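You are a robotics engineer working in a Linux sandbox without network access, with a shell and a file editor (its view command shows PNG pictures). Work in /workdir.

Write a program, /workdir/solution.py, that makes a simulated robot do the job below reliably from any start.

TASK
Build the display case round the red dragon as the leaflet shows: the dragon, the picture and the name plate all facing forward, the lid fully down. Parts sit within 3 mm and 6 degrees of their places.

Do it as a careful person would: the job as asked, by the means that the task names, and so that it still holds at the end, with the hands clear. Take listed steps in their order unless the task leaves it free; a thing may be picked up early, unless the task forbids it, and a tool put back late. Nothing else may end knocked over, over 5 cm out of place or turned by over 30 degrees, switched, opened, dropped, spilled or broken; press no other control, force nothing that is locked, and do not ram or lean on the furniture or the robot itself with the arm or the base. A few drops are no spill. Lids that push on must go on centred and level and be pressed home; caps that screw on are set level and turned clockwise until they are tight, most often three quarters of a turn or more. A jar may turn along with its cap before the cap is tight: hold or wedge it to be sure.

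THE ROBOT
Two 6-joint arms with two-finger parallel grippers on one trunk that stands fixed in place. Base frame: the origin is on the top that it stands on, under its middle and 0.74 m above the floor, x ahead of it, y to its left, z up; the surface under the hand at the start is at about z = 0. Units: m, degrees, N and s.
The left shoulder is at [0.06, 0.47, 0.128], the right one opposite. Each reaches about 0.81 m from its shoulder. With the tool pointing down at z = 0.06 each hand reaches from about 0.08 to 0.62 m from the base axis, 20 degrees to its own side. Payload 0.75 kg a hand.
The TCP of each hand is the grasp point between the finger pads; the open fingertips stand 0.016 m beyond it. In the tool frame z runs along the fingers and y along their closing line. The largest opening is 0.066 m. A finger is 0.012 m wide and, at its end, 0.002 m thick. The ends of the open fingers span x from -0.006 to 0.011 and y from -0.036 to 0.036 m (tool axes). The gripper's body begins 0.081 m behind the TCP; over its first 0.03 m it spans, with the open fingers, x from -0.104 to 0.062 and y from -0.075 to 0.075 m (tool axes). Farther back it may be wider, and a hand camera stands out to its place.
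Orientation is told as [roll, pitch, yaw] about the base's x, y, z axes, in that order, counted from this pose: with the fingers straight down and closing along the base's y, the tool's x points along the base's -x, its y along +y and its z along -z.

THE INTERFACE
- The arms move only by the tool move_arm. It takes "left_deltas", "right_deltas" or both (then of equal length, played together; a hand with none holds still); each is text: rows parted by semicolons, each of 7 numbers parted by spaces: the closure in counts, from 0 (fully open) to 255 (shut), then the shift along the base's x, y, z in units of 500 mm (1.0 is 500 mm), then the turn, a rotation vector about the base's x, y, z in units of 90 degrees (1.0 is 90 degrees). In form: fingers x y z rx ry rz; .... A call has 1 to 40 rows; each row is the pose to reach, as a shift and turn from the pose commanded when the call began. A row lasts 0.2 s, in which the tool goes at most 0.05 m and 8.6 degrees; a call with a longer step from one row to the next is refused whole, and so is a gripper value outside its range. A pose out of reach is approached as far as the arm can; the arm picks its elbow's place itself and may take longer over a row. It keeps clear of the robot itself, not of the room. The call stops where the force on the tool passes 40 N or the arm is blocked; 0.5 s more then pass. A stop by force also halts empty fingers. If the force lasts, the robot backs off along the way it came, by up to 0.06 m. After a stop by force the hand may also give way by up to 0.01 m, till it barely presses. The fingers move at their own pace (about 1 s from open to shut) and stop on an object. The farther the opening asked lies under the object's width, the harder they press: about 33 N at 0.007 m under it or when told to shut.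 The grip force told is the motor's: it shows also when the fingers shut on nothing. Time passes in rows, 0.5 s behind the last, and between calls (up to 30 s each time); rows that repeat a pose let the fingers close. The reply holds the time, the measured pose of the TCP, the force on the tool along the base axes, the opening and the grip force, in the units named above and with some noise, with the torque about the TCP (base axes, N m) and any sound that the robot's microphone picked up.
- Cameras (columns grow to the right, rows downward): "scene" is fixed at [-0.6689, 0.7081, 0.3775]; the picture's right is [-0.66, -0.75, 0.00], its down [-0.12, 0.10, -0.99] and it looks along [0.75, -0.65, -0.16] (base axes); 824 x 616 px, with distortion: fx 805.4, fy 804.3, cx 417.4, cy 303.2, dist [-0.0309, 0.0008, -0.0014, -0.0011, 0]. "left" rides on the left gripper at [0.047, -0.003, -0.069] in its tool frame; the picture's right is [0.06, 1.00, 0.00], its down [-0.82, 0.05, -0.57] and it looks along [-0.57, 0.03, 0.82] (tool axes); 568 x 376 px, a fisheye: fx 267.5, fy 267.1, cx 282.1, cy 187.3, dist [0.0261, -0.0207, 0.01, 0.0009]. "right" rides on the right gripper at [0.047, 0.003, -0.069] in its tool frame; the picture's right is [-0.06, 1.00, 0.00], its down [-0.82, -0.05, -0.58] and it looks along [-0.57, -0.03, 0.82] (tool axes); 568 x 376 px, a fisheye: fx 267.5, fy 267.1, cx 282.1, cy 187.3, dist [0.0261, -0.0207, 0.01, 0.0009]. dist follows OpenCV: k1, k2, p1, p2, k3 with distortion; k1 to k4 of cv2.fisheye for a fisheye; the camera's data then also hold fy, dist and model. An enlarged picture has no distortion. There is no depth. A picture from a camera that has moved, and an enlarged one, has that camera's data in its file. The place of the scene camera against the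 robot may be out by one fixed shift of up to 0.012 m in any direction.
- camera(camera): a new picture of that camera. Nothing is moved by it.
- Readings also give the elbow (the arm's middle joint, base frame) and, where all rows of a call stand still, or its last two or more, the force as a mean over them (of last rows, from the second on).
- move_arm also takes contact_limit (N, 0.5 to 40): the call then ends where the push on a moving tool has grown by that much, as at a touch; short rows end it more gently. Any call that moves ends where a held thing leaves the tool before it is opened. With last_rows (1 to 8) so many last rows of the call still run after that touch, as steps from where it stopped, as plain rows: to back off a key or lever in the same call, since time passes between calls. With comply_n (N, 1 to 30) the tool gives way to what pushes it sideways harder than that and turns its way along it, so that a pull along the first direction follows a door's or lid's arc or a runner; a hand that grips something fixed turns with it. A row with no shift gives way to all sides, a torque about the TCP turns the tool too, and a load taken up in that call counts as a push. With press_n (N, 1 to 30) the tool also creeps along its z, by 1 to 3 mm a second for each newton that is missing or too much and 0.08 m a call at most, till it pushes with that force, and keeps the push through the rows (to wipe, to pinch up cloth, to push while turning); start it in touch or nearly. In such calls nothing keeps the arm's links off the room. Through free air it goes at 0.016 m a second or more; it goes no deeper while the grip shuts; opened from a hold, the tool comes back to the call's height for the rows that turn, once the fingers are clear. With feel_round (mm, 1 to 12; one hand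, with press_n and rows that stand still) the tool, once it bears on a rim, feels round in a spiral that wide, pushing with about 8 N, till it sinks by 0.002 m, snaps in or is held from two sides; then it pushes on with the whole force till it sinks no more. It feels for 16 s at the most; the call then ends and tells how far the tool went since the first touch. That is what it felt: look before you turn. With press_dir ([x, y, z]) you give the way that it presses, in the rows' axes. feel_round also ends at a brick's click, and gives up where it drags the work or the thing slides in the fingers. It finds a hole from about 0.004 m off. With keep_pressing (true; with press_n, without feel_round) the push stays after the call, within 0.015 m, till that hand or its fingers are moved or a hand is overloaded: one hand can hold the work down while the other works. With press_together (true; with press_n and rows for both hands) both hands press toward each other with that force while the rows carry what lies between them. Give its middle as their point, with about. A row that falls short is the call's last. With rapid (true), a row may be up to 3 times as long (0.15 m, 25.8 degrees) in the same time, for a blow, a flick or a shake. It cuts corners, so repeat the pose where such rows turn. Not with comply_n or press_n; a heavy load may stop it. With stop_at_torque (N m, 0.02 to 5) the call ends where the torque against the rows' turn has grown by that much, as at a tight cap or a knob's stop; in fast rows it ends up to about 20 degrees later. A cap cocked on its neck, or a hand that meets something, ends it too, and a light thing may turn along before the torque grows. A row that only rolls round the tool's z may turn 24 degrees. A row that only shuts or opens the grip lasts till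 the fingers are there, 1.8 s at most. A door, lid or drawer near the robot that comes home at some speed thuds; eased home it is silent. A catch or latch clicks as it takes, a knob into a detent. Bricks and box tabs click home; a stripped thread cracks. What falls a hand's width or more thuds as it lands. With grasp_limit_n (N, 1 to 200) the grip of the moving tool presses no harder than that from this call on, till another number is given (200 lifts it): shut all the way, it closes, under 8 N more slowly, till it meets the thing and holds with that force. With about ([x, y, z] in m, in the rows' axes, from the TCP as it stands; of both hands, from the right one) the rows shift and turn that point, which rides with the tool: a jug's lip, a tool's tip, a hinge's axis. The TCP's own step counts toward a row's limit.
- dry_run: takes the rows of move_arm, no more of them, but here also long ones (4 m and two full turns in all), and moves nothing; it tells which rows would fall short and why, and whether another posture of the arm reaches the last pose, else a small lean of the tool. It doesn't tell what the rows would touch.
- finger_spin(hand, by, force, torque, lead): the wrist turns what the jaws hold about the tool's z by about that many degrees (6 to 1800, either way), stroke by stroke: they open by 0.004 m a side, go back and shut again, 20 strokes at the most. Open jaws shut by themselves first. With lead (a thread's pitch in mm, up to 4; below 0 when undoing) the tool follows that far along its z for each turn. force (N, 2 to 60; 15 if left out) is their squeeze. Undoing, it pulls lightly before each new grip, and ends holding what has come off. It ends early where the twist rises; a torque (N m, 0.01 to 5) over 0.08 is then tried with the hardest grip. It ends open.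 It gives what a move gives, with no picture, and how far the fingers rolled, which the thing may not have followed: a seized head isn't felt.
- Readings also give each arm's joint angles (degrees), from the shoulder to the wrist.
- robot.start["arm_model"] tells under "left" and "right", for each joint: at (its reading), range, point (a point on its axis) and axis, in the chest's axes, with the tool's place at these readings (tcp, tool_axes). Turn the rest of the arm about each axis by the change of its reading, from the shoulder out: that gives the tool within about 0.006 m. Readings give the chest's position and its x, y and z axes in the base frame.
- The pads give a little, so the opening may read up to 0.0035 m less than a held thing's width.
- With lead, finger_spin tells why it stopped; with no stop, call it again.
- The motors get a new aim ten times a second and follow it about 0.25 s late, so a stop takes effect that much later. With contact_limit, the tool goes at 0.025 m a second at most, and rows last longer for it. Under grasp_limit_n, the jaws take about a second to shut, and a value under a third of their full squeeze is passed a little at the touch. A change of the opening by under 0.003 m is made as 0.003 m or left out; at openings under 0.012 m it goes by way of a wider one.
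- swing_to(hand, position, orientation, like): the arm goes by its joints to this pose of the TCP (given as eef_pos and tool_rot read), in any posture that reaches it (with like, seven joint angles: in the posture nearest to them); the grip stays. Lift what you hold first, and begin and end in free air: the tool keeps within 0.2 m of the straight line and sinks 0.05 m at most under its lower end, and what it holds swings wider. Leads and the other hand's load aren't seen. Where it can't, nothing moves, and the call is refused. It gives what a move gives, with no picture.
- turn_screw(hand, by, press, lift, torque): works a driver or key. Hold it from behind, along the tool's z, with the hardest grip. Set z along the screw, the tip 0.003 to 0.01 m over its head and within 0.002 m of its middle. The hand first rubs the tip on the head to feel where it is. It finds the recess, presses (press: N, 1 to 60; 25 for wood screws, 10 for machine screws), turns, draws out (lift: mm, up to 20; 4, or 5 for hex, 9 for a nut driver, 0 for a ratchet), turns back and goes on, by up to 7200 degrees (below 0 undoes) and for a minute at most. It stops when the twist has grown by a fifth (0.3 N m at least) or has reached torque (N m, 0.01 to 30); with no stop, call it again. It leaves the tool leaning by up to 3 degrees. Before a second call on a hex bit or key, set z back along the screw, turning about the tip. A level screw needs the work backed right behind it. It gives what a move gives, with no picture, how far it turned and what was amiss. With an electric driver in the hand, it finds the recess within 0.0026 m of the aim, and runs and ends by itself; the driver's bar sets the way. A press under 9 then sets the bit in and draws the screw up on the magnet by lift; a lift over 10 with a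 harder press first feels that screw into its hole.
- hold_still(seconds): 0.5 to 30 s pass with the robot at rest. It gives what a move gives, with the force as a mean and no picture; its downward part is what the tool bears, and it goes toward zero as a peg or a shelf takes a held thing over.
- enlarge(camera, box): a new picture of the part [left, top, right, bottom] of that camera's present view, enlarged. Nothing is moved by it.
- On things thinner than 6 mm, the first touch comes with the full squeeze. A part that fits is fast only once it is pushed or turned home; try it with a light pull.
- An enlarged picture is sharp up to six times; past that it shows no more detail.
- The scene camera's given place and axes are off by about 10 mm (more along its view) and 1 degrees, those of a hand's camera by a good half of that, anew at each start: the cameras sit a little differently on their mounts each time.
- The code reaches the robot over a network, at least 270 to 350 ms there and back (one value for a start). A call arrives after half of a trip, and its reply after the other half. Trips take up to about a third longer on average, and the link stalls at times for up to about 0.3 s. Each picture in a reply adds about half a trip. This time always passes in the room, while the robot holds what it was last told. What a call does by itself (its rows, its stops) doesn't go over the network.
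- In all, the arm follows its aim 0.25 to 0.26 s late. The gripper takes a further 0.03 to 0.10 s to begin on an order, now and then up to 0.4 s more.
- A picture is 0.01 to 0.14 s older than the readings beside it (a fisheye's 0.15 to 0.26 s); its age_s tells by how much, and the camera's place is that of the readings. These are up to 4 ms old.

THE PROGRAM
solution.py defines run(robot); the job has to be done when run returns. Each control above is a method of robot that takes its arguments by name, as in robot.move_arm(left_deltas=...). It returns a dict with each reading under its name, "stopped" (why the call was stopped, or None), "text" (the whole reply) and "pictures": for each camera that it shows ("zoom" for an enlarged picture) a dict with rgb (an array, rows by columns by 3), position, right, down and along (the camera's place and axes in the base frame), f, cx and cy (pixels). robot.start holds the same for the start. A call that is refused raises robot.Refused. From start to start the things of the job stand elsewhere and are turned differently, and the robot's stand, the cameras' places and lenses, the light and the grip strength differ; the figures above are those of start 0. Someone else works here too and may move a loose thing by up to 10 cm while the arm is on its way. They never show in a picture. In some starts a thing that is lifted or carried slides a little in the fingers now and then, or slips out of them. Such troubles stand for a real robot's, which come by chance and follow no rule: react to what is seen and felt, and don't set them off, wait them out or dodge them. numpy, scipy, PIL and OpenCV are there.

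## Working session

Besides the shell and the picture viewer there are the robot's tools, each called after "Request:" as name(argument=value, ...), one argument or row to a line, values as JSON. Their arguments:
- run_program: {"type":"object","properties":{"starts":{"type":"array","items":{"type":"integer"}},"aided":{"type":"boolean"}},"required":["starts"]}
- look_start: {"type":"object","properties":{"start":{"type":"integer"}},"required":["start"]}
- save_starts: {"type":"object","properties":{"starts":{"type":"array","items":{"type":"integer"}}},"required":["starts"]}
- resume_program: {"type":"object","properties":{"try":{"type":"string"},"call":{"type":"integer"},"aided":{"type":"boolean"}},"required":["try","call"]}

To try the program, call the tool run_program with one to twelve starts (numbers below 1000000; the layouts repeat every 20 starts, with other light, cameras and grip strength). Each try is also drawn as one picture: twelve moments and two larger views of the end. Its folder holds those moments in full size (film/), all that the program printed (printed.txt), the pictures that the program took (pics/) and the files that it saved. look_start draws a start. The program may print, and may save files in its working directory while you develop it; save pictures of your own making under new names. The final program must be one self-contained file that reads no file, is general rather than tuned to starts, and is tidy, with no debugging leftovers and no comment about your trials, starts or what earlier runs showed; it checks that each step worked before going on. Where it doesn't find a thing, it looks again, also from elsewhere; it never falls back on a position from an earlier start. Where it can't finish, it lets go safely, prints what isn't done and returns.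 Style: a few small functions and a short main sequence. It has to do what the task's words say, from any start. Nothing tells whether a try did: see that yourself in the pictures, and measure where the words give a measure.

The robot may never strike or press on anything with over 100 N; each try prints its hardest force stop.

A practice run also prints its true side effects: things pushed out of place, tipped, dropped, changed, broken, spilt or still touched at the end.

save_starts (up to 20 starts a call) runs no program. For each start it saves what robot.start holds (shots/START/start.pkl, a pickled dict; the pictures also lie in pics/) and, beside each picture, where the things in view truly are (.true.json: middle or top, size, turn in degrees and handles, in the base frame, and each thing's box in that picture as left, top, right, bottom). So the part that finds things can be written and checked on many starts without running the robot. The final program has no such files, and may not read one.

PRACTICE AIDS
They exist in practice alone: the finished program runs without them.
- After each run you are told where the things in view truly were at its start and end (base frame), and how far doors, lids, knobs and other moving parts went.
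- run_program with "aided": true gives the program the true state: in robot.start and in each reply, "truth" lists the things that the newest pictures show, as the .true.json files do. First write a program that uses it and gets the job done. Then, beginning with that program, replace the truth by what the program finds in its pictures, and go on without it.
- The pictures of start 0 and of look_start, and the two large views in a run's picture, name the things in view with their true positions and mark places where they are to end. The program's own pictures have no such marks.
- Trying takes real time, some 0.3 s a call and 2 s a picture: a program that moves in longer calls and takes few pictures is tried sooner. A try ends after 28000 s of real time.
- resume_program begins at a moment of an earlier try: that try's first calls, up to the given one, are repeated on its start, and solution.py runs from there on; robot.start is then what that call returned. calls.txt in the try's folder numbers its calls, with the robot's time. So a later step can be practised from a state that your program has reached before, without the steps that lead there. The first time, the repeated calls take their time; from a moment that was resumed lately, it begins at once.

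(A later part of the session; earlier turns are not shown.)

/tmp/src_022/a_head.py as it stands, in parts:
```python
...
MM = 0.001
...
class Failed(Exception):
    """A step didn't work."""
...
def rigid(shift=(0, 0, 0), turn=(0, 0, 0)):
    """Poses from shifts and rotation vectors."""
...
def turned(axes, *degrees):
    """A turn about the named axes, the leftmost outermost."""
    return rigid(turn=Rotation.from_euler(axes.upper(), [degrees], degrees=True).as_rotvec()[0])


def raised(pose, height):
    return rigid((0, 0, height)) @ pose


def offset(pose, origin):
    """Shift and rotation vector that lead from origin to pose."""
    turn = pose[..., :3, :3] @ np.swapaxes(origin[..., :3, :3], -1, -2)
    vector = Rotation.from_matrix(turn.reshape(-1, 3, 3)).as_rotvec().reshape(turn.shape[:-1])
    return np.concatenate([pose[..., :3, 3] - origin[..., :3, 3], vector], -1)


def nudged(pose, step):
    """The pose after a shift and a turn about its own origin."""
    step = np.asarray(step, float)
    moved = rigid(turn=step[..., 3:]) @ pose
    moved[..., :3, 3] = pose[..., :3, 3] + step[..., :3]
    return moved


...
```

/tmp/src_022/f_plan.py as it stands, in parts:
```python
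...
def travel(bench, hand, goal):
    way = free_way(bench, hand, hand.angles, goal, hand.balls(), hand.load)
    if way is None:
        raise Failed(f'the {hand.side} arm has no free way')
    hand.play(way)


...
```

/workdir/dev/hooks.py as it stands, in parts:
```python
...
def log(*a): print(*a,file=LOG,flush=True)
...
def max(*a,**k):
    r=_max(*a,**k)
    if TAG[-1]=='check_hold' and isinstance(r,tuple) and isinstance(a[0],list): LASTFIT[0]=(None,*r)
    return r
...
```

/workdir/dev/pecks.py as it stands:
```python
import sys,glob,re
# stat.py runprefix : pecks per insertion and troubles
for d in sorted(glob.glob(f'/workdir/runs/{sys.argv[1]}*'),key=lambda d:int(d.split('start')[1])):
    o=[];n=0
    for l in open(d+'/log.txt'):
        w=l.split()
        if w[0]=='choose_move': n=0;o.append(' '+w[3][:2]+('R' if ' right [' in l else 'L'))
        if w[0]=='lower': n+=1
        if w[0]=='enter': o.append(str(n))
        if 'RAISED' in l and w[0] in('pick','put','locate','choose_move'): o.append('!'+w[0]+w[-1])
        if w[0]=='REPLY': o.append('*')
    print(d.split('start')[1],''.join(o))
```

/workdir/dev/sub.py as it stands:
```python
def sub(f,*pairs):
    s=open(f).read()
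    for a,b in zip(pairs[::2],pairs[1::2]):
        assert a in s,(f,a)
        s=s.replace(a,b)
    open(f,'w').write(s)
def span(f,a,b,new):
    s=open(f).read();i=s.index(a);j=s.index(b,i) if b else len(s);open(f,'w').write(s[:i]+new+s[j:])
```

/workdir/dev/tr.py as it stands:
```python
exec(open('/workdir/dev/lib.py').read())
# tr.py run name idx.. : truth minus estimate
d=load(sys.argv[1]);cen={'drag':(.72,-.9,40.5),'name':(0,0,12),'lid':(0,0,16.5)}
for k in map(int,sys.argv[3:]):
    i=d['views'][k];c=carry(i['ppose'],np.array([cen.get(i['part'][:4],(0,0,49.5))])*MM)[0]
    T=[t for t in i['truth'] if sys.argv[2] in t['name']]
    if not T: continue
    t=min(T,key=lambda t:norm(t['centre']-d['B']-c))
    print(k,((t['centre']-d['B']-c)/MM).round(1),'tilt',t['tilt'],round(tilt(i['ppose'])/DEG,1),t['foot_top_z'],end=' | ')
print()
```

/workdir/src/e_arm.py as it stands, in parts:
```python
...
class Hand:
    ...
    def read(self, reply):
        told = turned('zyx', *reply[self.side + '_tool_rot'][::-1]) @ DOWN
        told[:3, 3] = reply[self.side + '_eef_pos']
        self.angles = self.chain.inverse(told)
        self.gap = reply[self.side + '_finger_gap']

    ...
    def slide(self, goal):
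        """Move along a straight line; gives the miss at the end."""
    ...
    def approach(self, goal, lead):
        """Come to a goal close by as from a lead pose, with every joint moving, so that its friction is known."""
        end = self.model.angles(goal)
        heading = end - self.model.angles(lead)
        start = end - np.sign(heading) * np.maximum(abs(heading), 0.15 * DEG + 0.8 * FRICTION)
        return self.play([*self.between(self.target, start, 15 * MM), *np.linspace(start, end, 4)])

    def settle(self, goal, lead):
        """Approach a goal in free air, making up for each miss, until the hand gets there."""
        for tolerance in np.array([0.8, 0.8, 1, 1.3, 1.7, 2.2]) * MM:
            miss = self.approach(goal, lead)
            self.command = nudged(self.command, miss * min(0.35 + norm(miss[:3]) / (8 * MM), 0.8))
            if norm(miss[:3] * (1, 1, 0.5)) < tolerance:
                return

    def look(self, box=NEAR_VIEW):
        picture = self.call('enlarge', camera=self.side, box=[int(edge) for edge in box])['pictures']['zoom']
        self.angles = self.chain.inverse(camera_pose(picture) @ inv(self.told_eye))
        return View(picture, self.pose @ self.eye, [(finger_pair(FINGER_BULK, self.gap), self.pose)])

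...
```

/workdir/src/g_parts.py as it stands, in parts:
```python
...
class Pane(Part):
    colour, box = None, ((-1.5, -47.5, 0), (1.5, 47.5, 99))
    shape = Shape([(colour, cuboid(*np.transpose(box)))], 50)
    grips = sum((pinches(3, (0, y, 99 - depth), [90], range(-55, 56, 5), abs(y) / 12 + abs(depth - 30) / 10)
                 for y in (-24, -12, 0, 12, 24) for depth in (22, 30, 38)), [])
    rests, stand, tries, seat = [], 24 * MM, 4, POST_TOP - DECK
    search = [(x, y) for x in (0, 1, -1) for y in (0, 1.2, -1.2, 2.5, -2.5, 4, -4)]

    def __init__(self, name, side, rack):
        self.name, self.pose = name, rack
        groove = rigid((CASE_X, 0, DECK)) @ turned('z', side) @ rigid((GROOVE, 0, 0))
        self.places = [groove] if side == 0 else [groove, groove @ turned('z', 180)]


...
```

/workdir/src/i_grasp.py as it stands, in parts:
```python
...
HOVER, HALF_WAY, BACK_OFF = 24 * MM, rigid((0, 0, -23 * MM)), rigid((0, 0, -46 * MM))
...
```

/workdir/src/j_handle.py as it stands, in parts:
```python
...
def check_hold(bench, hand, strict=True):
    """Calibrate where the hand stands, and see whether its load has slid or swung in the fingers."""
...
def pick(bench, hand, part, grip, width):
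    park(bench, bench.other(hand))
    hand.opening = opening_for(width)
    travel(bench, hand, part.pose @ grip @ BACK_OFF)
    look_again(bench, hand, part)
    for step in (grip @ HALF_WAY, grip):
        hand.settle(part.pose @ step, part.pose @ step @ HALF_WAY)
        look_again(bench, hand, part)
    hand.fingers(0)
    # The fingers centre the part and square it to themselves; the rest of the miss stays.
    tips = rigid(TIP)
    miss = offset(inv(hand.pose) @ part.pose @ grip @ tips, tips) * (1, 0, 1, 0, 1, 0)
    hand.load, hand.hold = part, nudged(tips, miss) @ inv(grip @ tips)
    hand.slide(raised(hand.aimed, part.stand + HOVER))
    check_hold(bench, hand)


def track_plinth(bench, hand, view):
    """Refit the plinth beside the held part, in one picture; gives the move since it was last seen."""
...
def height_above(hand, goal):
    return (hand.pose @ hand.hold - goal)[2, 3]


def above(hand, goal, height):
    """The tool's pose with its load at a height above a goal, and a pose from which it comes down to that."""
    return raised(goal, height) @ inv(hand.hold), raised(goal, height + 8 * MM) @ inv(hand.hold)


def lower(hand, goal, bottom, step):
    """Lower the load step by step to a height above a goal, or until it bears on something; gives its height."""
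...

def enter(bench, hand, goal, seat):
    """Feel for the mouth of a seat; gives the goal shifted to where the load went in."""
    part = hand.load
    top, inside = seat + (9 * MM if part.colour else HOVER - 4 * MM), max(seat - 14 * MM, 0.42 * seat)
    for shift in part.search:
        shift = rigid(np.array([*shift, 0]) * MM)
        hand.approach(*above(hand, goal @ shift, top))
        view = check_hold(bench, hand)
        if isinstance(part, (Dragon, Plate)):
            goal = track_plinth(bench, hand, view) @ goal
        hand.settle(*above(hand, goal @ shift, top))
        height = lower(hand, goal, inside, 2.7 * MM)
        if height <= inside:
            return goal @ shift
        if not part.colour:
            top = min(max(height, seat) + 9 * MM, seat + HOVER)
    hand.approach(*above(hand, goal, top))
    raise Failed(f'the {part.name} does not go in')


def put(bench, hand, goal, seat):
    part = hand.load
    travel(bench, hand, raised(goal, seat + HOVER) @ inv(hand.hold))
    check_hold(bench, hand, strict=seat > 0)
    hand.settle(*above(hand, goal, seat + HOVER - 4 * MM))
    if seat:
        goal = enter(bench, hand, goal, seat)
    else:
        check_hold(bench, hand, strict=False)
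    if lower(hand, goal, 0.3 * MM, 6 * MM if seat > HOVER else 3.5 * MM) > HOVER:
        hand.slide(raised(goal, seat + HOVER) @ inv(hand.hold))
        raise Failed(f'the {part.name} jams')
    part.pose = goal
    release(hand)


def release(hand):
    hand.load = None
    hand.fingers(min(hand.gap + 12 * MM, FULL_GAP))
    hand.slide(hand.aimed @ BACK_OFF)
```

```bash
cd /workdir && python3 dev/pecks.py 023; sh dev/lg 023_start10 | grep -A75 -m1 "choose_move.*left pane" | cut -c1-150 | grep -v "^ L "
```

```text
6  drR1 naR1 baL3 leL1 frL1 riL2 liR1
8  drR3 naL2 baL1 leL5 frL2 riR1 liR!pick95 liR3
10  drL4 naR2 baL1 leL3!put745 leL5 leL21!put11722 leL14
15  drL1 naL1 baL3 leL1 frL2 riL1 liL!put91!put92 liL2
17  drL15 naL1 baL1 leL1 frL8 riL1 liR1
18  drR1 naR7 baL15 leL1 frL9 riR1 liR1
19  drR11 naR1 baL1 leL1 frL1 riL8 liR1
 choose_move c233 v66 left pane left [0 0 69 0 -0 90] 0.003 [10.2 49.7 38 -0 0 -90.1] 0.1
 travel c234 v66 [0 0 3]
 settle -0.9,-0.2,2.3 1.3,0.8,-0.1 0.1,-0.0,-0.8
 settle 0.5,-0.2,0.6
 H c244 v70 loc1 j0.2 m0.58 at [29.9 185.8 54.4 0.2 -0.8 -0 ] tip [-0 -0.2 69.4] gap 1.9 
 pick c244 v70
 travel c245 v70 [-2 -0 1]
 H c246 v71 loc1 j0.6 m0.58 at [9.1 48.8 163.1 0.5 0 -90.2] tip [-0 -0.2 69.4] gap 1.9 
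 settle -0.4,-0.6,-1.9 -0.1,-0.3,0.2
 H c250 v72 loc1 j0.1 m0.58 at [10.4 49.7 157.1 0.1 -0 -90.3] tip [-0 -0.2 69.4] gap 1.9 
 settle -0.4,0.4,0.3
 lower c258 v72 0.5,0.5,-0.1@107.6 0.8,0.0,-0.1@105.5 0.9,0.0,-0.1@103.9 0.2,0.1,-0.2@103.4
 H c260 v73 loc1 j0.3 m0.58 at [11.1 50.4 150 -0 0.1 -89.9] tip [-0 -0.2 69.4] gap 1.9 
 settle 0.4,0.8,-0.4 -0.3,0.4,-0.8
 lower c267 v73 1.4,-0.4,-0.3@107.1 1.6,-0.5,-0.3@104.8 0.8,-0.1,-0.4@104.1 0.7,-0.1,-0.4@103.7
 H c269 v74 loc1 j0.4 m0.58 at [8.7 49.3 149.2 0.1 0 -90 ] tip [-0 -0.2 69.4] gap 1.9 
 settle 0.4,-0.1,-0.2
 lower c281 v74 -0.1,0.4,-0.3@92.2 -0.0,0.6,-0.3@88.0 0.1,0.6,-0.3@87.3 0.3,0.8,-0.2@85.7
 enter c281 v74
 lower c283 v74 1.9,0.1,-0.2@85.6 2.3,-0.4,-0.1@85.3
 put RAISED Failed('the left pane jams') call 284 v 74
 H c285 v75 loc1 j0.4 m0.58 at [10.2 51.2 164 0.1 -0.5 -90.2] tip [-0 -0.2 69.4] gap 1.9 
 travel c286 v75 [-0 0 2]
 H c287 v76 loc1 j0.9 m0.58 at [30.4 184.3 57.6 -0.5 -1.5 -0.1] tip [-0 -0.2 69.4] gap 1.9 
 settle -0.2,0.3,1.4 0.9,-0.3,0.5 -0.1,-0.2,0.4
 H c292 v77 loc1 j0.2 m0.58 at [30.2 183.9 51.4 -0.2 -1.1 -0 ] tip [-0 -0.2 69.4] gap 1.9 
 settle -0.4,-0.2,-1.1
 lower c307 v77 0.1,1.7,0.3@15.5 0.0,1.7,0.3@12.7 -0.0,1.9,0.3@10.2 0.2,1.8,0.3@7.8
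 enter c307 v77
 lower c309 v77 2.0,2.4,0.5@7.4 2.6,2.8,0.6@7.0
 put c311 v77
 inspect c315 v79 plinth True [10 0 36] m0.52 [0 0.1 -0.2 -0 0.2 -0.1] 
 locate c315 v79 plinth [0.1 0.1 -0 0 0 -0.1]
 choose_move c315 v79 left pane left [0 0 69 0 -0 90] 0.003 [10.2 49.6 38 -0 0 -90.1] 0.1
 travel c316 v79 [0 1 -0]
 settle 0.4,0.5,1.5 0.5,-0.1,0.6
 settle -0.1,0.1,0.3
 H c325 v83 loc1 j0.2 m0.52 at [30.3 183.7 55.8 -0.2 -0.7 -0.2] tip [0 2.1 67.2] gap 1.9 
 pick c325 v83
 travel c326 v83 [-1 3 2]
 H c327 v84 loc1 j0.6 m0.52 at [10 51.7 163.5 0.6 0 -89.9] tip [0 2.1 67.2] gap 1.9 
 settle -0.8,0.1,-2.1 -0.6,0.3,1.9 -0.5,0.6,0.4
 H c332 v85 loc1 j1.4 m0.52 at [11.1 49.5 158.1 0.2 -0 -90.2] tip [0 2.1 67.2] gap 1.9 
 settle -0.1,-0.6,-1.3 0.5,0.3,-2.3 -0.5,0.1,0.1
 lower c343 v85 -0.0,-0.4,-0.1@106.3 -0.1,-0.1,-0.1@103.2 -0.0,-0.4,-0.1@102.3 -0.4,-0.0,-0.1@101.8
 H c345 v86 loc1 j1.5 m0.52 at [11.8 50 150.1 0.1 0.1 -90.3] tip [0 2.1 67.2] gap 1.9 
 settle 0.9,0.4,0.5 0.6,0.4,0.4
 lower c352 v86 1.7,0.1,0.1@105.2 2.0,0.2,0.1@103.0 2.0,0.3,0.1@102.9 1.9,0.3,0.1@102.8
 H c354 v87 loc1 j0.4 m0.52 at [8.9 49.1 148.9 0.1 -0 -90.2] tip [0 2.1 67.2] gap 1.9 
 settle -0.3,-1.1,-0.6 0.3,0.1,-0.3
 lower c362 v87 -0.5,0.4,-0.0@103.6 -0.6,0.4,-0.0@101.6 -1.5,0.9,-0.0@101.3 -1.2,0.2,-0.0@100.3
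 H c364 v88 loc1 j1.5 m0.52 at [13.1 50.5 147.6 -0.1 0.1 -90 ] tip [0 2.1 67.2] gap 1.9 
 settle 0.3,0.1,0.4
 lower c369 v88 3.1,0.8,0.2@107.0 3.2,0.8,0.2@103.9 2.9,0.6,0.2@103.0 3.0,0.6,0.2@102.9
 H c371 v89 loc1 j1.1 m0.52 at [7.8 50.1 149.3 -0.2 0.1 -90 ] tip [0 2.1 67.2] gap 1.9 
 settle -0.4,-0.5,0.4
 lower c383 v89 -1.8,0.8,0.2@90.2 -1.8,0.7,0.2@87.4 -1.7,0.7,0.2@86.5 -2.0,0.6,0.2@82.7
 enter c383 v89
 lower c398 v89 1.6,0.1,0.3@13.4 1.7,0.1,0.3@7.9 2.5,-0.2,0.4@3.7 3.0,-0.7,0.4@3.5
 put c400 v89
 inspect c404 v91 plinth True [10 0 36] m0.53 [0.1 0.2 -0 -0.2 0.2 -0 ] 
 locate c404 v91 plinth [0.1 0.2 -0 -0 -0 -0 ]
 choose_move c404 v91 left pane left [0 0 77 0 -0 90] 0.003 [10.1 49.7 38 -0 0 90 ] 0.1
 travel c405 v91 [2 2 4]
 settle 0.9,0.3,4.5 1.6,0.7,-0.2 -0.7,0.3,0.5
 settle 0.5,0.2,0.1
 H c415 v95 loc1 j0.1 m0.53 at [7.3 51 85.2 -0.2 0.4 -90.3] tip [0 0.1 74.5] gap 1.9 
```

```bash
cd /workdir && python3 dev/tr.py 023_start10 pane 70 71 72 73 74 75 76 77 83 84 85 86 87 88 89; python3 dev/pk2.py Pane 023 | cut -c1-420 | grep "x.*x"
```

```text
70 [-0.2  0.3  0.1] tilt 1 0.8 [0.054, 0.154] | 71 [ 0.3  0.2 -5.6] tilt 1 0.5 [0.157, 0.257] | 72 [-0.2  0.3 -5.6] tilt 0 0.1 [0.151, 0.251] | 73 [-1.1 -0.3 -6.5] tilt 2 0.1 [0.141, 0.244] | 74 [-1.6  0.7 -6.7] tilt 2 0.1 [0.14, 0.243] | 75 [-2.1  0.3 -6.5] tilt 2 0.5 [0.156, 0.257] | 76 [-0.1 -1.7 -7.1] tilt 2 1.6 [0.05, 0.15] | 77 [-0.3 -2.1 -6.9] tilt 1 1.1 [0.044, 0.144] | 83 [ 0.3  1.1 -0.3] tilt 1 0.7 [0.056, 0.155] | 84 [ 1.4  0.3 -3. ] tilt 1 0.6 [0.159, 0.26] | 85 [ 1.1  0.4 -3.6] tilt 1 0.2 [0.154, 0.254] | 86 [ 1.2  0.1 -3.6] tilt 1 0.1 [0.146, 0.246] | 87 [ 1.1 -0.2 -3.4] tilt 1 0.1 [0.145, 0.245] | 88 [ 0.8  0.6 -3.1] tilt 1 0.2 [0.144, 0.244] | 89 [ 1.1 -0.  -3.8] tilt 1 0.2 [0.145, 0.245] | 
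 023_start6 baL yaw-0 (-0.3,0.7,-0.4)x98 (-0.5,1.1,0.1)x99 (-0.1,-0.5,-0.2)IN 
 023_start8 leL yaw90 (-0.4,0.4,-0.2)x99 (-0.7,2.8,-0.2)x100 (-0.7,0.5,-0.4)x97 (-0.8,3.7,-0.0)x100 (0.1,-1.4,0.1)IN 
 023_start10 leL yaw-90 (-0.1,0.2,-0.2)x103 (0.1,0.7,-0.4)x104 (-0.4,-0.1,-0.3)IN 
 023_start10 leL yaw-90 (0.0,-0.4,-0.1)x102 (-0.3,1.9,0.1)x103 (-0.2,-1.2,-0.0)x100 (-0.6,3.0,0.2)x103 (-0.8,-1.8,0.2)IN 
 023_start10 leL yaw90 (-1.1,0.1,0.3)x101 (-0.5,1.8,-0.1)x101 (-0.9,-1.4,0.2)x101 (-0.6,1.8,0.3)x101 (-2.1,-1.8,0.2)x101 (-0.1,4.4,0.3)x101 (0.7,-4.2,0.2)x101 (-0.6,-0.0,0.1)x101 (0.5,0.6,0.0)x101 (0.0,-1.7,0.2)x101 (1.4,2.2,0.0)x101 (0.8,-2.9,0.2)x101 (0.3,3.6,0.2)x101 (1.1,-3.4,0.3)x101 (-0.9,-0.1,0.1)x107 (-1.5,1.2,0.0)x107 (-0.7,-1.1,0.2)x107 (-0.6,2.4,0.3)x107 (-1.3,-2.4,0.2)x107 (-0.5,4.6,0.3)x107 (-0.2,-3.5,-0
 023_start10 leL yaw-113 (-1.0,0.5,0.1)x100 (-0.4,1.4,-0.3)x100 (0.8,-0.6,0.0)x99 (-0.3,2.7,0.0)x100 (-0.7,-1.8,-0.1)x100 (0.2,4.6,0.0)x100 (-0.0,-3.6,0.0)x98 (0.1,-0.7,0.2)x100 (0.7,1.9,-0.3)x100 (0.5,-0.6,-0.2)x100 (1.3,2.7,-0.2)x100 (0.3,-1.9,-0.3)x100 (0.8,4.7,-0.3)x99 (0.1,-4.5,-0.1)IN
 023_start15 baL yaw0 (0.1,0.8,-0.4)x99 (0.0,1.4,-0.4)x99 (1.0,-0.7,-0.3)IN 
 023_start17 frL yaw180 (-0.7,0.4,-0.0)x98 (-0.2,1.0,-0.1)x98 (0.1,-1.7,-0.1)x99 (1.3,2.3,-0.4)x100 (-0.2,-3.0,0.0)x101 (-0.1,4.2,0.1)x100 (-0.3,-4.1,-0.5)x100 (1.2,0.2,-0.1)IN 
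 023_start18 baL yaw-0 (0.7,-0.8,0.3)x99 (0.6,1.2,-0.0)x98 (-0.6,-0.7,-0.2)x98 (-0.2,2.3,0.0)x99 (0.8,-2.5,0.0)x99 (-0.0,3.5,0.1)x101 (-0.6,-4.0,0.1)x100 (1.7,-0.6,-0.1)x99 (1.0,1.1,-0.0)x107 (3.6,-0.8,0.2)x100 (1.4,2.1,0.4)x100 (0.7,-3.1,0.2)x100 (1.5,4.0,0.2)x101 (2.5,-3.1,0.4)x100 (0.1,-0.1,0.1)IN 
 023_start18 frL yaw180 (-0.3,-0.3,0.1)x98 (-2.3,0.4,0.1)x100 (-0.6,-0.9,0.1)x100 (-0.7,2.0,-0.1)x98 (-0.2,-1.9,0.1)x100 (-0.4,4.1,0.2)x99 (-0.8,-4.2,-0.0)x99 (-0.1,-0.0,-0.0)x98 (0.3,0.9,-0.2)IN 
 023_start19 riL yaw90 (-1.3,0.9,-0.1)x98 (-0.2,2.1,-0.1)x99 (-0.5,-0.8,-0.1)x99 (-0.6,3.0,0.0)x100 (-0.3,-1.7,-0.3)x99 (0.1,3.7,-0.3)x100 (-0.3,-4.0,-0.2)x107 (-0.1,0.4,-0.2)IN
```

```bash
cd /workdir && sh dev/lg 023_start17 | grep -A75 -m1 "choose_move.*dragon" | cut -c1-150 | grep -v "^ L \|track"; python3 dev/pk2.py Dragon 023 | cut -c1-420
```

```text
 choose_move c53 v30 dragon left [-7 0 48 0 -5 0] 0.012 [9.9 0.2 34 -0 -0 0.1] 0.004
 travel c54 v30 [-1 -0 -3]
 travel c55 v30 [-1 -1 2]
 settle -0.6,-0.7,1.6 0.8,-0.2,0.7 0.5,0.1,-0.1
 settle 0.7,-0.3,0.5
 H c65 v34 loc1 j0.5 m0.70 at [-137.3 -69.9 29.5 0.1 -0.4 6.9] tip [-6.1 -0 46.8] gap 11.2 
 pick c65 v34
 travel c66 v34 [0 0 -0]
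 H c67 v35 loc1 j0.2 m0.69 at [10.4 0.6 61.9 -0.4 0.2 1.3] tip [-6.3 -0.2 46.5] gap 11.2 
 settle 1.7,0.5,-1.2 0.1,-0.1,-1.3
 H c71 v36 loc1 j0.3 m0.67 at [9.8 0.5 47.1 0.2 -0.3 0.2] tip [-6.1 -0.1 46.5] gap 11.2 
 settle -0.4,1.1,0.4 0.2,-0.8,0.3 0.1,0.5,0.2
 lower c79 v36 -0.2,-0.5,0.3@7.7 -0.4,-0.3,0.2@5.1 -0.1,-0.8,0.2@4.3 1.3,-0.7,0.2@4.0
 H c81 v37 loc1 j0.4 m0.68 at [8.1 -0.1 46.2 -0 1.8 -0.9] tip [-6 -0 46.5] gap 11.2 
 settle -0.2,-0.6,-0.3
 lower c87 v37 -0.1,-0.7,-0.1@7.1 -0.2,-0.4,-0.1@4.7 -0.1,-0.8,-0.1@4.0 1.4,-0.8,-0.3@3.8
 H c89 v38 loc1 j0.4 m0.71 at [7.4 -0.5 47 -0.4 1.7 0.2] tip [-5.8 -0 46.3] gap 11.2 
 settle 0.1,0.0,0.3
 lower c95 v38 -0.1,-0.6,-0.1@7.3 0.1,-0.2,-0.1@4.9 0.3,-0.5,-0.1@4.4 0.6,-1.0,-0.2@4.3
 H c97 v39 loc1 j0.2 m0.73 at [7.7 -0.5 47 0.3 1.6 -0.2] tip [-5.7 -0.1 46.3] gap 11.2 
 settle -0.6,-0.3,-0.6
 lower c102 v39 -0.1,-1.2,0.1@10.3 -0.5,-0.4,0.0@6.2 -0.3,-1.2,0.1@5.1 0.2,-2.1,0.0@4.3
 H c104 v40 loc1 j0.2 m0.69 at [8.5 -1 46.9 0 -0.1 -0.5] tip [-5.8 -0 46.3] gap 11.2 
 settle -0.2,-0.3,-2.5 0.5,-0.1,2.0 -0.2,0.6,0.5
 lower c112 v40 -0.9,-0.4,-0.1@7.1 -0.9,-0.7,-0.2@5.1 -0.2,-1.9,-0.2@4.2 -0.2,-2.1,-0.2@4.1
 H c114 v41 loc1 j0.3 m0.71 at [7.9 -0.3 47.6 -0.1 0 -0.5] tip [-5.8 -0 46.4] gap 11.2 
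 settle -0.6,-0.9,-0.2 0.5,-0.3,0.5
 lower c121 v41 0.2,0.2,-0.0@7.7 -0.3,0.6,-0.0@4.6 0.1,-0.0,-0.1@4.0 0.8,-0.7,-0.1@3.9
 H c123 v42 loc1 j0.5 m0.71 at [8.2 -0 47.1 0.6 0.6 0 ] tip [-5.7 -0.1 46.1] gap 11.2 
 settle -0.2,-0.2,0.0
 lower c129 v42 -0.5,-0.3,0.0@7.6 -0.5,-0.8,0.0@4.6 0.7,-0.6,0.1@4.0 2.0,-0.4,0.1@3.8
 H c131 v43 loc1 j0.2 m0.71 at [7.2 -0.8 46.7 -0.4 2.4 -2 ] tip [-5.6 0.1 46.2] gap 11.2 
 settle 0.5,0.6,-0.0
 lower c137 v43 0.4,-0.5,0.0@7.7 -0.0,-0.1,-0.1@4.9 0.2,-0.8,-0.1@4.0 1.7,-0.7,-0.4@3.9
 H c139 v44 loc1 j0.2 m0.68 at [6.6 -1.6 47 -0.1 1.8 0 ] tip [-5.5 0.1 46.1] gap 11.2 
 settle 0.0,-0.7,-0.2
 lower c145 v44 -0.8,-1.3,0.2@8.0 -1.2,-0.7,0.0@5.0 -1.1,-1.3,-0.1@4.1 -0.2,-2.5,-0.3@4.3
 H c147 v45 loc1 j0.2 m0.71 at [8.2 0.1 46.7 0 0.7 0.3] tip [-5.7 0.1 46.1] gap 11.2 
 settle -0.8,-0.6,0.1 -0.2,-0.1,-0.2
 lower c154 v45 -0.7,-0.3,-0.1@7.7 -0.9,0.0,-0.2@4.2 -0.8,-0.5,-0.2@4.2 1.1,-0.4,-0.3@3.9
 H c156 v46 loc1 j0.6 m0.75 at [7.7 -0.1 45.2 -0.1 1.7 0.1] tip [-5.2 -0 46 ] gap 11.2 
 settle 0.8,0.2,0.1 0.3,0.1,-0.1
 lower c163 v46 -0.4,-1.5,-0.3@6.8 -0.3,-1.8,-0.4@4.8 -0.0,-1.6,-0.4@4.2 0.3,-2.0,-0.6@4.2
 H c165 v47 loc1 j0.3 m0.73 at [7.8 1 46.5 -0.1 0.5 -0 ] tip [-5.3 -0 46 ] gap 11.2 
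 settle -0.2,0.3,0.4
 lower c171 v47 -1.0,0.6,-0.3@6.9 -1.0,0.5,-0.4@4.7 -0.7,-0.1,-0.4@4.2 0.8,-0.6,-0.5@3.7
 H c173 v48 loc1 j0.5 m0.72 at [6.1 -1 46.2 0.2 1.4 -0.5] tip [-5.2 -0 46 ] gap 11.2 
 settle -1.3,-0.3,-0.3 0.6,0.6,0.1 0.1,0.0,-1.5
 lower c181 v48 -0.3,-1.0,0.1@7.9 -0.4,-1.3,-0.1@6.0 0.4,-1.8,0.1@4.3 0.8,-2.1,0.0@4.3
 H c183 v49 loc1 j0.3 m0.74 at [7.5 -0 47.4 -0.3 0.3 -0.3] tip [-5.1 -0 46 ] gap 11.2 
 settle -0.5,-0.3,1.2
 lower c189 v49 -1.7,-0.2,-0.3@7.4 -1.2,0.1,-0.2@4.7 -0.5,-0.5,-0.2@4.2 1.1,-1.0,-0.3@4.0
 H c191 v50 loc1 j0.2 m0.75 at [9.3 -0.7 46.6 -0.8 1.2 -0.7] tip [-5 0 45.9] gap 11.2 
 settle 0.1,0.6,-0.3
 lower c197 v50 0.6,-0.0,-0.1@7.1 0.5,-0.2,-0.1@5.1 0.7,-0.7,-0.2@2.0 1.0,-1.0,-0.2@0.2
 enter c197 v50
 lower c197 v50 
 put c199 v50

 023_start6 drR yaw0 (-0.3,0.1,-0.1)IN
 023_start8 drR yaw0 (-0.7,1.3,-0.3)x4 (-0.2,0.2,0.1)x11 (-1.2,-1.1,0.1)IN
 023_start10 drL yaw0 (1.6,0.0,0.3)x4 (0.3,-0.1,0.2)x4 (1.2,0.3,0.4)x5 (0.7,0.2,0.3)IN
 023_start15 drL yaw0 (-0.4,0.8,0.0)IN
 023_start17 drL yaw0 (-0.1,-0.8,0.2)x4 (-0.2,-0.4,-0.1)x4 (0.3,-0.5,-0.1)x4 (0.2,-2.1,0.0)x4 (-0.2,-1.9,-0.2)x4 (-0.3,0.6,-0.0)x4 (-0.5,-0.8,0.0)x4 (-0.0,-0.1,-0.1)x4 (-0.2,-2.5,-0.3)x4 (-0.9,0.0,-0.2)x4 (-0.3,-1.8,-0.4)x4 (-1.0,0.5,-0.4)x4 (0.4,-1.8,0.1)x4 (-1.2,0.1,-0.2)x4 (0.5,-0.2,-0.1)IN
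 023_start18 drR yaw0 (-0.7,0.0,0.0)IN
 023_start19 drR yaw0 (0.5,-0.4,-0.2)x10 (0.7,1.3,0.1)x4 (0.5,-0.2,0.1)x4 (-0.0,-0.6,-0.1)x4 (-0.7,-0.7,0.1)x5 (0.6,2.5,0.1)x4 (0.9,-1.3,-0.1)x11 (0.3,0.2,-0.1)x11 (0.8,-1.1,-0.1)x3 (0.1,0.4,-0.0)x4 (0.9,0.4,-0.1)IN
```

```bash
cd /workdir && sh dev/lg 023_start15 | grep -A36 -m1 "choose_move.*lid" | cut -c1-150; echo; sh dev/lg 023_start8 | grep  "lid\|^ L .*\[7[0-9]" | cut -c1-150
```

```text
 choose_move c381 v87 lid left [0.6 -0.6 19.1 0 10 135 ] 0.022 [10.1 0.3 130 -0 0 -90.1] 0.008
 travel c382 v87 [-1 2 7]
 L c383 v88 loc1 j0.8 m0.78 [40.1 -165 8.1 0.1 0 7.5] 
 settle -3.5,-0.7,7.5 1.0,-1.2,2.3 -0.5,0.2,-0.7
 L c387 v89 loc1 j0.2 m0.77 [40.1 -165 8 0.1 -0 7.5] 
 settle -1.0,-0.6,-0.8 -0.8,0.2,-1.1 0.2,-0.5,0.6
 L c391 v90 loc1 j0.8 m0.80 [40.1 -165 8.1 0.1 -0 7.5] 
 H c394 v91 loc1 j0.4 m0.72 at [40.4 -162.5 8 0 0 7.9] tip [1.6 -2.3 37.8] gap 21.3 
 pick c394 v91
 travel RAISED Failed('the left arm has no free way') call 394 v 91
 put RAISED Failed('the left arm has no free way') call 394 v 91
 H c395 v92 loc1 j0.0 m0.68 at [40.4 -162.5 8 0 0.1 7.9] tip [1.6 -2.3 37.9] gap 21.3 
 travel RAISED Failed('the left arm was stopped: stopped in row 1 (left hand): the held thing left the tool; the commanded pose is now the measured on
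 put RAISED Failed('the left arm was stopped: stopped in row 1 (left hand): the held thing left the tool; the commanded pose is now the measured one')
 travel c399 v92 [-2 0 -5]
 inspect c403 v94 lid True [40 -165 39] m0.79 [40.3 -162.4 8.1 0.1 -0 7.9] 
 locate c403 v94 lid [40.3 -162.4 8 0 -0 7.9]
 choose_move c403 v94 lid left [0.6 -0.6 19.1 0 10 135 ] 0.022 [10.1 0.3 130 -0 0 -90.1] 0.008
 travel c404 v94 [0 2 -0]
 travel c405 v94 [-1 1 2]
 L c406 v95 loc1 j0.5 m0.77 [40.3 -162.4 8.2 0 -0 7.9] 
 settle -1.4,-1.1,1.1 -0.9,-0.3,0.5 -0.3,0.6,-1.8 -0.2,1.2,-0.6
 L c411 v96 loc1 j1.5 m0.78 [40.3 -162.4 8.2 0.1 0 7.9] 
 settle -0.1,-0.3,-0.5
 L c413 v97 loc1 j0.9 m0.80 [40.3 -162.4 8.2 0.1 -0 8 ] 
 H c416 v98 loc1 j1.5 m0.83 at [40.2 -159.9 26.5 0.5 0.1 8.2] tip [0.9 -1 16.9] gap 20.5 
 pick c416 v98
 travel c418 v98 [-0 3 -4]
 H c419 v99 loc1 j0.9 m0.84 at [7.8 0.7 154.8 -3.5 -3.4 -91.1] tip [0.3 -0.3 19.9] gap 20.5 
 settle 1.0,1.6,-4.0 0.6,0.8,-0.6 0.7,0.7,-1.2 0.7,1.7,-2.3 1.0,-1.2,2.7 -0.8,-0.3,0.8
 H c427 v100 loc1 j0.7 m0.85 at [8.3 -0 146.8 -0 0.1 -90.2] tip [0.3 -0.3 19.9] gap 20.5 
 settle -1.0,-0.7,-0.6 -0.8,0.1,0.2 0.8,1.8,0.1 -0.1,-0.6,0.3
 lower c436 v100 -1.0,-1.2,-0.2@10.8 -1.3,-1.0,-0.3@8.1 -0.9,-1.7,-0.4@7.6 -1.0,-1.9,-0.5@7.5
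 H c438 v101 loc1 j0.6 m0.85 at [9.8 -0.8 146.8 0.4 0.6 -89.8] tip [0.3 -0.3 19.8] gap 20.5 
 settle 0.7,-0.4,-0.1 0.1,-0.7,0.1
 lower c445 v101 -0.5,0.2,-0.1@10.4 -0.3,0.0,-0.2@8.1 -0.1,-0.7,-0.3@6.6 -0.3,0.6,-0.2@3.2
 enter c445 v101

 inspect c51 v30 lid False [-132 -95 39] m0.07 [-135.9 -85.4 -24.6 4.4 -11.4 8.9] 
 inspect c55 v32 lid True [68 -179 39] m0.88 [71 -179 8 0 -0 103.3] 
 locate c55 v32 lid [71 -179 8 0 -0 103.3]
 choose_move c465 v94 lid right [-0.2 -0.8 19.1 0 -10 -105 ] 0.022 [9.1 0 130 0 0 179.9] 0.008
 L RAISED Failed('the lid is no longer where it was') call 467 v 95
 pick RAISED Failed('the lid is no longer where it was') call 467 v 95
 inspect c471 v97 lid True [71 -179 39] m0.87 [17.4 -221 8.1 0 -0 11.4] 
 locate c471 v97 lid [17.4 -221 8 0 -0 11.4]
 choose_move c471 v97 lid right [-0.9 0 19.1 0 10 0 ] 0.022 [9.1 0 130 0 -0 -90.1] 0.008
 inspect c529 v107 lid True [9 0 161] m0.77 [9.6 -0.1 129.9 0.2 -0.1 -90 ] 
 locate c529 v107 lid [9.6 -0.1 129.9 0.2 -0.1 -90 ]
```

```bash
cd /workdir && cat > /tmp/sim.py <<'E'
import numpy as np,itertools
from numpy.linalg import norm
rng=np.random.default_rng(0)
G=np.array(list(itertools.product(np.arange(-4,4.1,.2),repeat=2)))
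def rings(*radii): return [(0,0)]*3+[(r*np.cos(a),r*np.sin(a)) for k,r in enumerate(radii) for a in np.radians(np.array([0,180,90,270])+45*k)]
def sim(play,sb,sa,pol,N=400):
    out=[]
    for _ in range(N):
        b=rng.standard_t(5,2)*sb;odds=None
        if not isinstance(pol,list): w,k,p=pol;odds=(1+(norm(G,axis=1)/w)**2)**-3
        for n in range(24):
            s=np.array(pol[n%len(pol)]) if odds is None else G[odds.argmax()]
            t=s+rng.normal(0,sa,2)
            if (abs(t-b+rng.normal(0,.2,2))<play).all(): break
            if odds is not None: odds*=1-k*np.exp(-.5*norm((G-t)/(p*np.hypot(play,.3)),axis=1)**2)
        else: n=24
        out.append(n+1)
    return f'{np.mean(out):.1f}/{np.mean(np.array(out)>24):.02f}'
pane=[(x,y) for x in (0,1,-1) for y in (0,1.2,-1.2,2.5,-2.5,4,-4)]
for nm,play,sb,old in (('dragon',(.45,.45),.45,rings(.4,.6,.9,1.3)),('plate',(.4,.4),.3,rings(.4,.6,.9,1.3)),('pane',(1.6,.7),.7,pane)):
    print(nm,sim(np.array(play),sb,.5,old),'|',*[f'{p}:'+sim(np.array(play),sb,.5,p) for p in ((1.5,.3,1),(1.5,.6,1),(2.5,.3,1),(2.5,.6,1),(2.5,.6,1.4),(4,.6,1))])
E
python3 /tmp/sim.py
```

```text
dragon 6.0/0.05 | (1.5, 0.3, 1):6.4/0.06 (1.5, 0.6, 1):6.8/0.07 (2.5, 0.3, 1):7.3/0.07 (2.5, 0.6, 1):7.7/0.12 (2.5, 0.6, 1.4):8.9/0.22 (4, 0.6, 1):9.8/0.23
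plate 5.9/0.04 | (1.5, 0.3, 1):5.3/0.03 (1.5, 0.6, 1):6.2/0.07 (2.5, 0.3, 1):6.4/0.07 (2.5, 0.6, 1):8.8/0.17 (2.5, 0.6, 1.4):10.6/0.28 (4, 0.6, 1):10.3/0.25
pane 4.7/0.03 | (1.5, 0.3, 1):4.0/0.04 (1.5, 0.6, 1):2.8/0.01 (2.5, 0.3, 1):3.3/0.03 (2.5, 0.6, 1):2.8/0.01 (2.5, 0.6, 1.4):3.4/0.01 (4, 0.6, 1):2.8/0.01
```

```bash
cd /workdir && cat > dev/pk3.py <<'E'
exec(open('/workdir/dev/lib.py').read())
import re
for pre in sys.argv[1:]:
  for d in sorted(_g.glob(f'/workdir/runs/{pre}*'),key=lambda d:int(d.split('start')[1])):
    L=open(d+'/log.txt').read().split('\n');M=[]
    for i,l in enumerate(L):
        w=l.split()
        if not w: continue
        if w[0]=='choose_move':
            name=w[3];n=0;P=[np.array(x.split(),float) for x in re.findall(r'\[([^\]]*)\]',l)];yaw=P[1][5];M=[]
            cls={'dragon':Dragon,'name':Plate,'lid':Lid}.get(name,Pane);on=float(w[-1])>0;side='R' if ' right [' in l else 'L'
        if w[0]=='settle': top=np.array(w[-1].split(','),float)[:2]
        if w[0]=='enter' and on:
            on=False;M=np.array(M)
            if len(M)>=4: print(d[-7:],name[:2]+side,len(M),'top',M[:,0].std(0),'pre mean',M[:,1].mean(0),'sd',M[:,1].std(0),'contact mean',M[:,2].mean(0),'sd',M[:,2].std(0),'step sd',(M[:,2]-M[:,1]).std(0),'sd(pre-top)',(M[:,1]-M[:,0]).std(0))
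        if w[0]=='lower' and on and len(w)>3:
            S=np.array([[float(x) for x in re.split('[,@]',s)] for s in w[3:]]);sh=turned('z',yaw)[:2,:2]@cls.search[n];n+=1
            z=cls.seat/MM;k=np.argmin(abs(S[:,3]-z-1))
            if k>0 and abs(S[k,3]-z-1)<2: M.append([top,S[k-1,:2]-sh,S[k,:2]-sh])
E
python3 dev/pk3.py 023
```

```text
start10 drL 4 top [0.43 0.44] pre mean [0.67 0.27] sd [0.33 0.32] contact mean [0.78 0.23] sd [0.54 0.35] step sd [0.29 0.17] sd(pre-top) [0.52 0.59]
start10 leL 4 top [0.41 0.13] pre mean [0.45 0.23] sd [0.3  0.38] contact mean [0.13 0.45] sd [0.48 0.33] step sd [0.38 0.23] sd(pre-top) [0.15 0.38]
start10 leL 14 top [0.24 0.4 ] pre mean [-0.16 -0.44] sd [0.52 0.72] contact mean [ 0.04 -0.55] sd [0.47 0.77] step sd [0.22 0.25] sd(pre-top) [0.52 0.73]
start10 leL 11 top [0.31 0.33] pre mean [0.47 0.04] sd [0.36 0.55] contact mean [0.51 0.21] sd [0.37 0.44] step sd [0.19 0.27] sd(pre-top) [0.44 0.57]
start17 drL 15 top [0.31 0.42] pre mean [-0.41 -0.48] sd [0.34 0.33] contact mean [-0.41 -0.47] sd [0.33 0.42] step sd [0.33 0.41] sd(pre-top) [0.28 0.51]
start17 frL 5 top [0.27 0.27] pre mean [-0.22  0.16] sd [0.6  0.31] contact mean [-0.28  0.08] sd [0.56 0.26] step sd [0.21 0.33] sd(pre-top) [0.36 0.5 ]
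start18 naR 5 top [0.31 0.38] pre mean [-0.6   0.04] sd [0.43 0.47] contact mean [-0.82 -0.06] sd [0.41 0.55] step sd [0.32 0.37] sd(pre-top) [0.37 0.62]
start18 baL 10 top [0.39 0.4 ] pre mean [ 0.63 -0.18] sd [0.95 0.38] contact mean [ 0.58 -0.11] sd [0.89 0.45] step sd [0.27 0.38] sd(pre-top) [0.9  0.42]
start18 frL 5 top [0.26 0.39] pre mean [0.86 0.12] sd [0.76 0.39] contact mean [0.86 0.  ] sd [0.75 0.48] step sd [0.23 0.29] sd(pre-top) [0.68 0.61]
start19 drR 8 top [0.22 0.24] pre mean [0.4  0.34] sd [0.58 1.04] contact mean [0.43 0.28] sd [0.48 0.95] step sd [0.16 0.58] sd(pre-top) [0.66 1.18]
start19 riL 4 top [0.25 0.57] pre mean [-0.25 -0.08] sd [0.34 0.5 ] contact mean [-0.38 -0.33] sd [0.43 0.24] step sd [0.15 0.27] sd(pre-top) [0.5  0.18]
```

```bash
cd /workdir && cat > /tmp/ed.py <<'E'
exec(open('dev/sub.py').read())
f='src/e_arm.py'
span(f,"    def settle(self","    def look(self",'''    def settle(self, goal, lead, tolerance):
        """Come to a goal in free air, making up for each miss, until it is within a slowly growing tolerance (mm)."""
        for attempt in range(6):
            self.approach(nudged(goal, offset(lead, goal) / 3), lead)
            miss = self.slide(goal)
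            self.command = nudged(self.command, miss * min(0.45 + norm(miss[:3]) / (10 * MM), 0.8))
            if norm(miss[:3] / MM / tolerance) < 1.25 ** attempt:
                return

''')
f='src/j_handle.py'
sub(f,"""    for step in (grip @ HALF_WAY, grip):
        hand.settle(part.pose @ step, part.pose @ step @ HALF_WAY)
""","""    for step in (grip @ HALF_WAY, grip):
        hand.settle(part.pose @ step, part.pose @ step @ HALF_WAY, 1.4)
""","height + 8 * MM) @ inv(hand.hold)","height + 12 * MM) @ inv(hand.hold)")
span(f,"def enter(","def release(",'''def enter(bench, hand, goal, seat):
    """Feel for the mouth of a seat, touch by touch, until the load goes in."""
    part = hand.load
    top, inside = seat + (5 * MM if part.colour else 18 * MM), max(seat - 14 * MM, 0.42 * seat)
    for x, y in np.array(part.search) * MM:
        # A pane can't be seen in the fingers; if it is off, it has most likely swung.
        shift = rigid((x, y, 0), (0 if part.colour else y / part.seat, 0, 0))
        hand.approach(*above(hand, goal @ shift, top + 4 * MM))
        view = check_hold(bench, hand)
        if isinstance(part, (Dragon, Plate)):
            goal = track_plinth(bench, hand, view) @ goal
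        hand.settle(*above(hand, goal @ shift, top), (0.55, 0.55, 2.5))
        height = lower(hand, goal, inside, 2.7 * MM)
        if height <= inside:
            return
        if not part.colour:
            top = min(max(height, seat) + 9 * MM, seat + HOVER)
    hand.approach(*above(hand, goal, seat + HOVER))
    raise Failed(f'the {part.name} does not go in')


def put(bench, hand, goal, seat):
    part = hand.load
    travel(bench, hand, raised(goal, seat + HOVER) @ inv(hand.hold))
    check_hold(bench, hand, strict=seat > 0)
    hand.settle(*above(hand, goal, seat + HOVER - 4 * MM), 2)
    if seat:
        enter(bench, hand, goal, seat)
    else:
        check_hold(bench, hand, strict=False)
    if lower(hand, goal, 0.3 * MM, 6 * MM if seat > HOVER else 3.5 * MM) > HOVER:
        hand.slide(raised(hand.aimed, seat + HOVER - height_above(hand, goal)))
        raise Failed(f'the {part.name} jams')
    part.pose = goal
    release(hand)


''')
sub('src/g_parts.py',"[(x, y) for x in (0, 1, -1) for y in (0, 1.2, -1.2, 2.5, -2.5, 4, -4)]","[(x, y) for x in (0, 0.8, -0.8) for y in (0, 0.9, -0.9, 1.8, -1.8, 0.3, -0.4, 3, -3)]")
E
python3 /tmp/ed.py; sh dev/build.sh
```

```text
(no output)
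```

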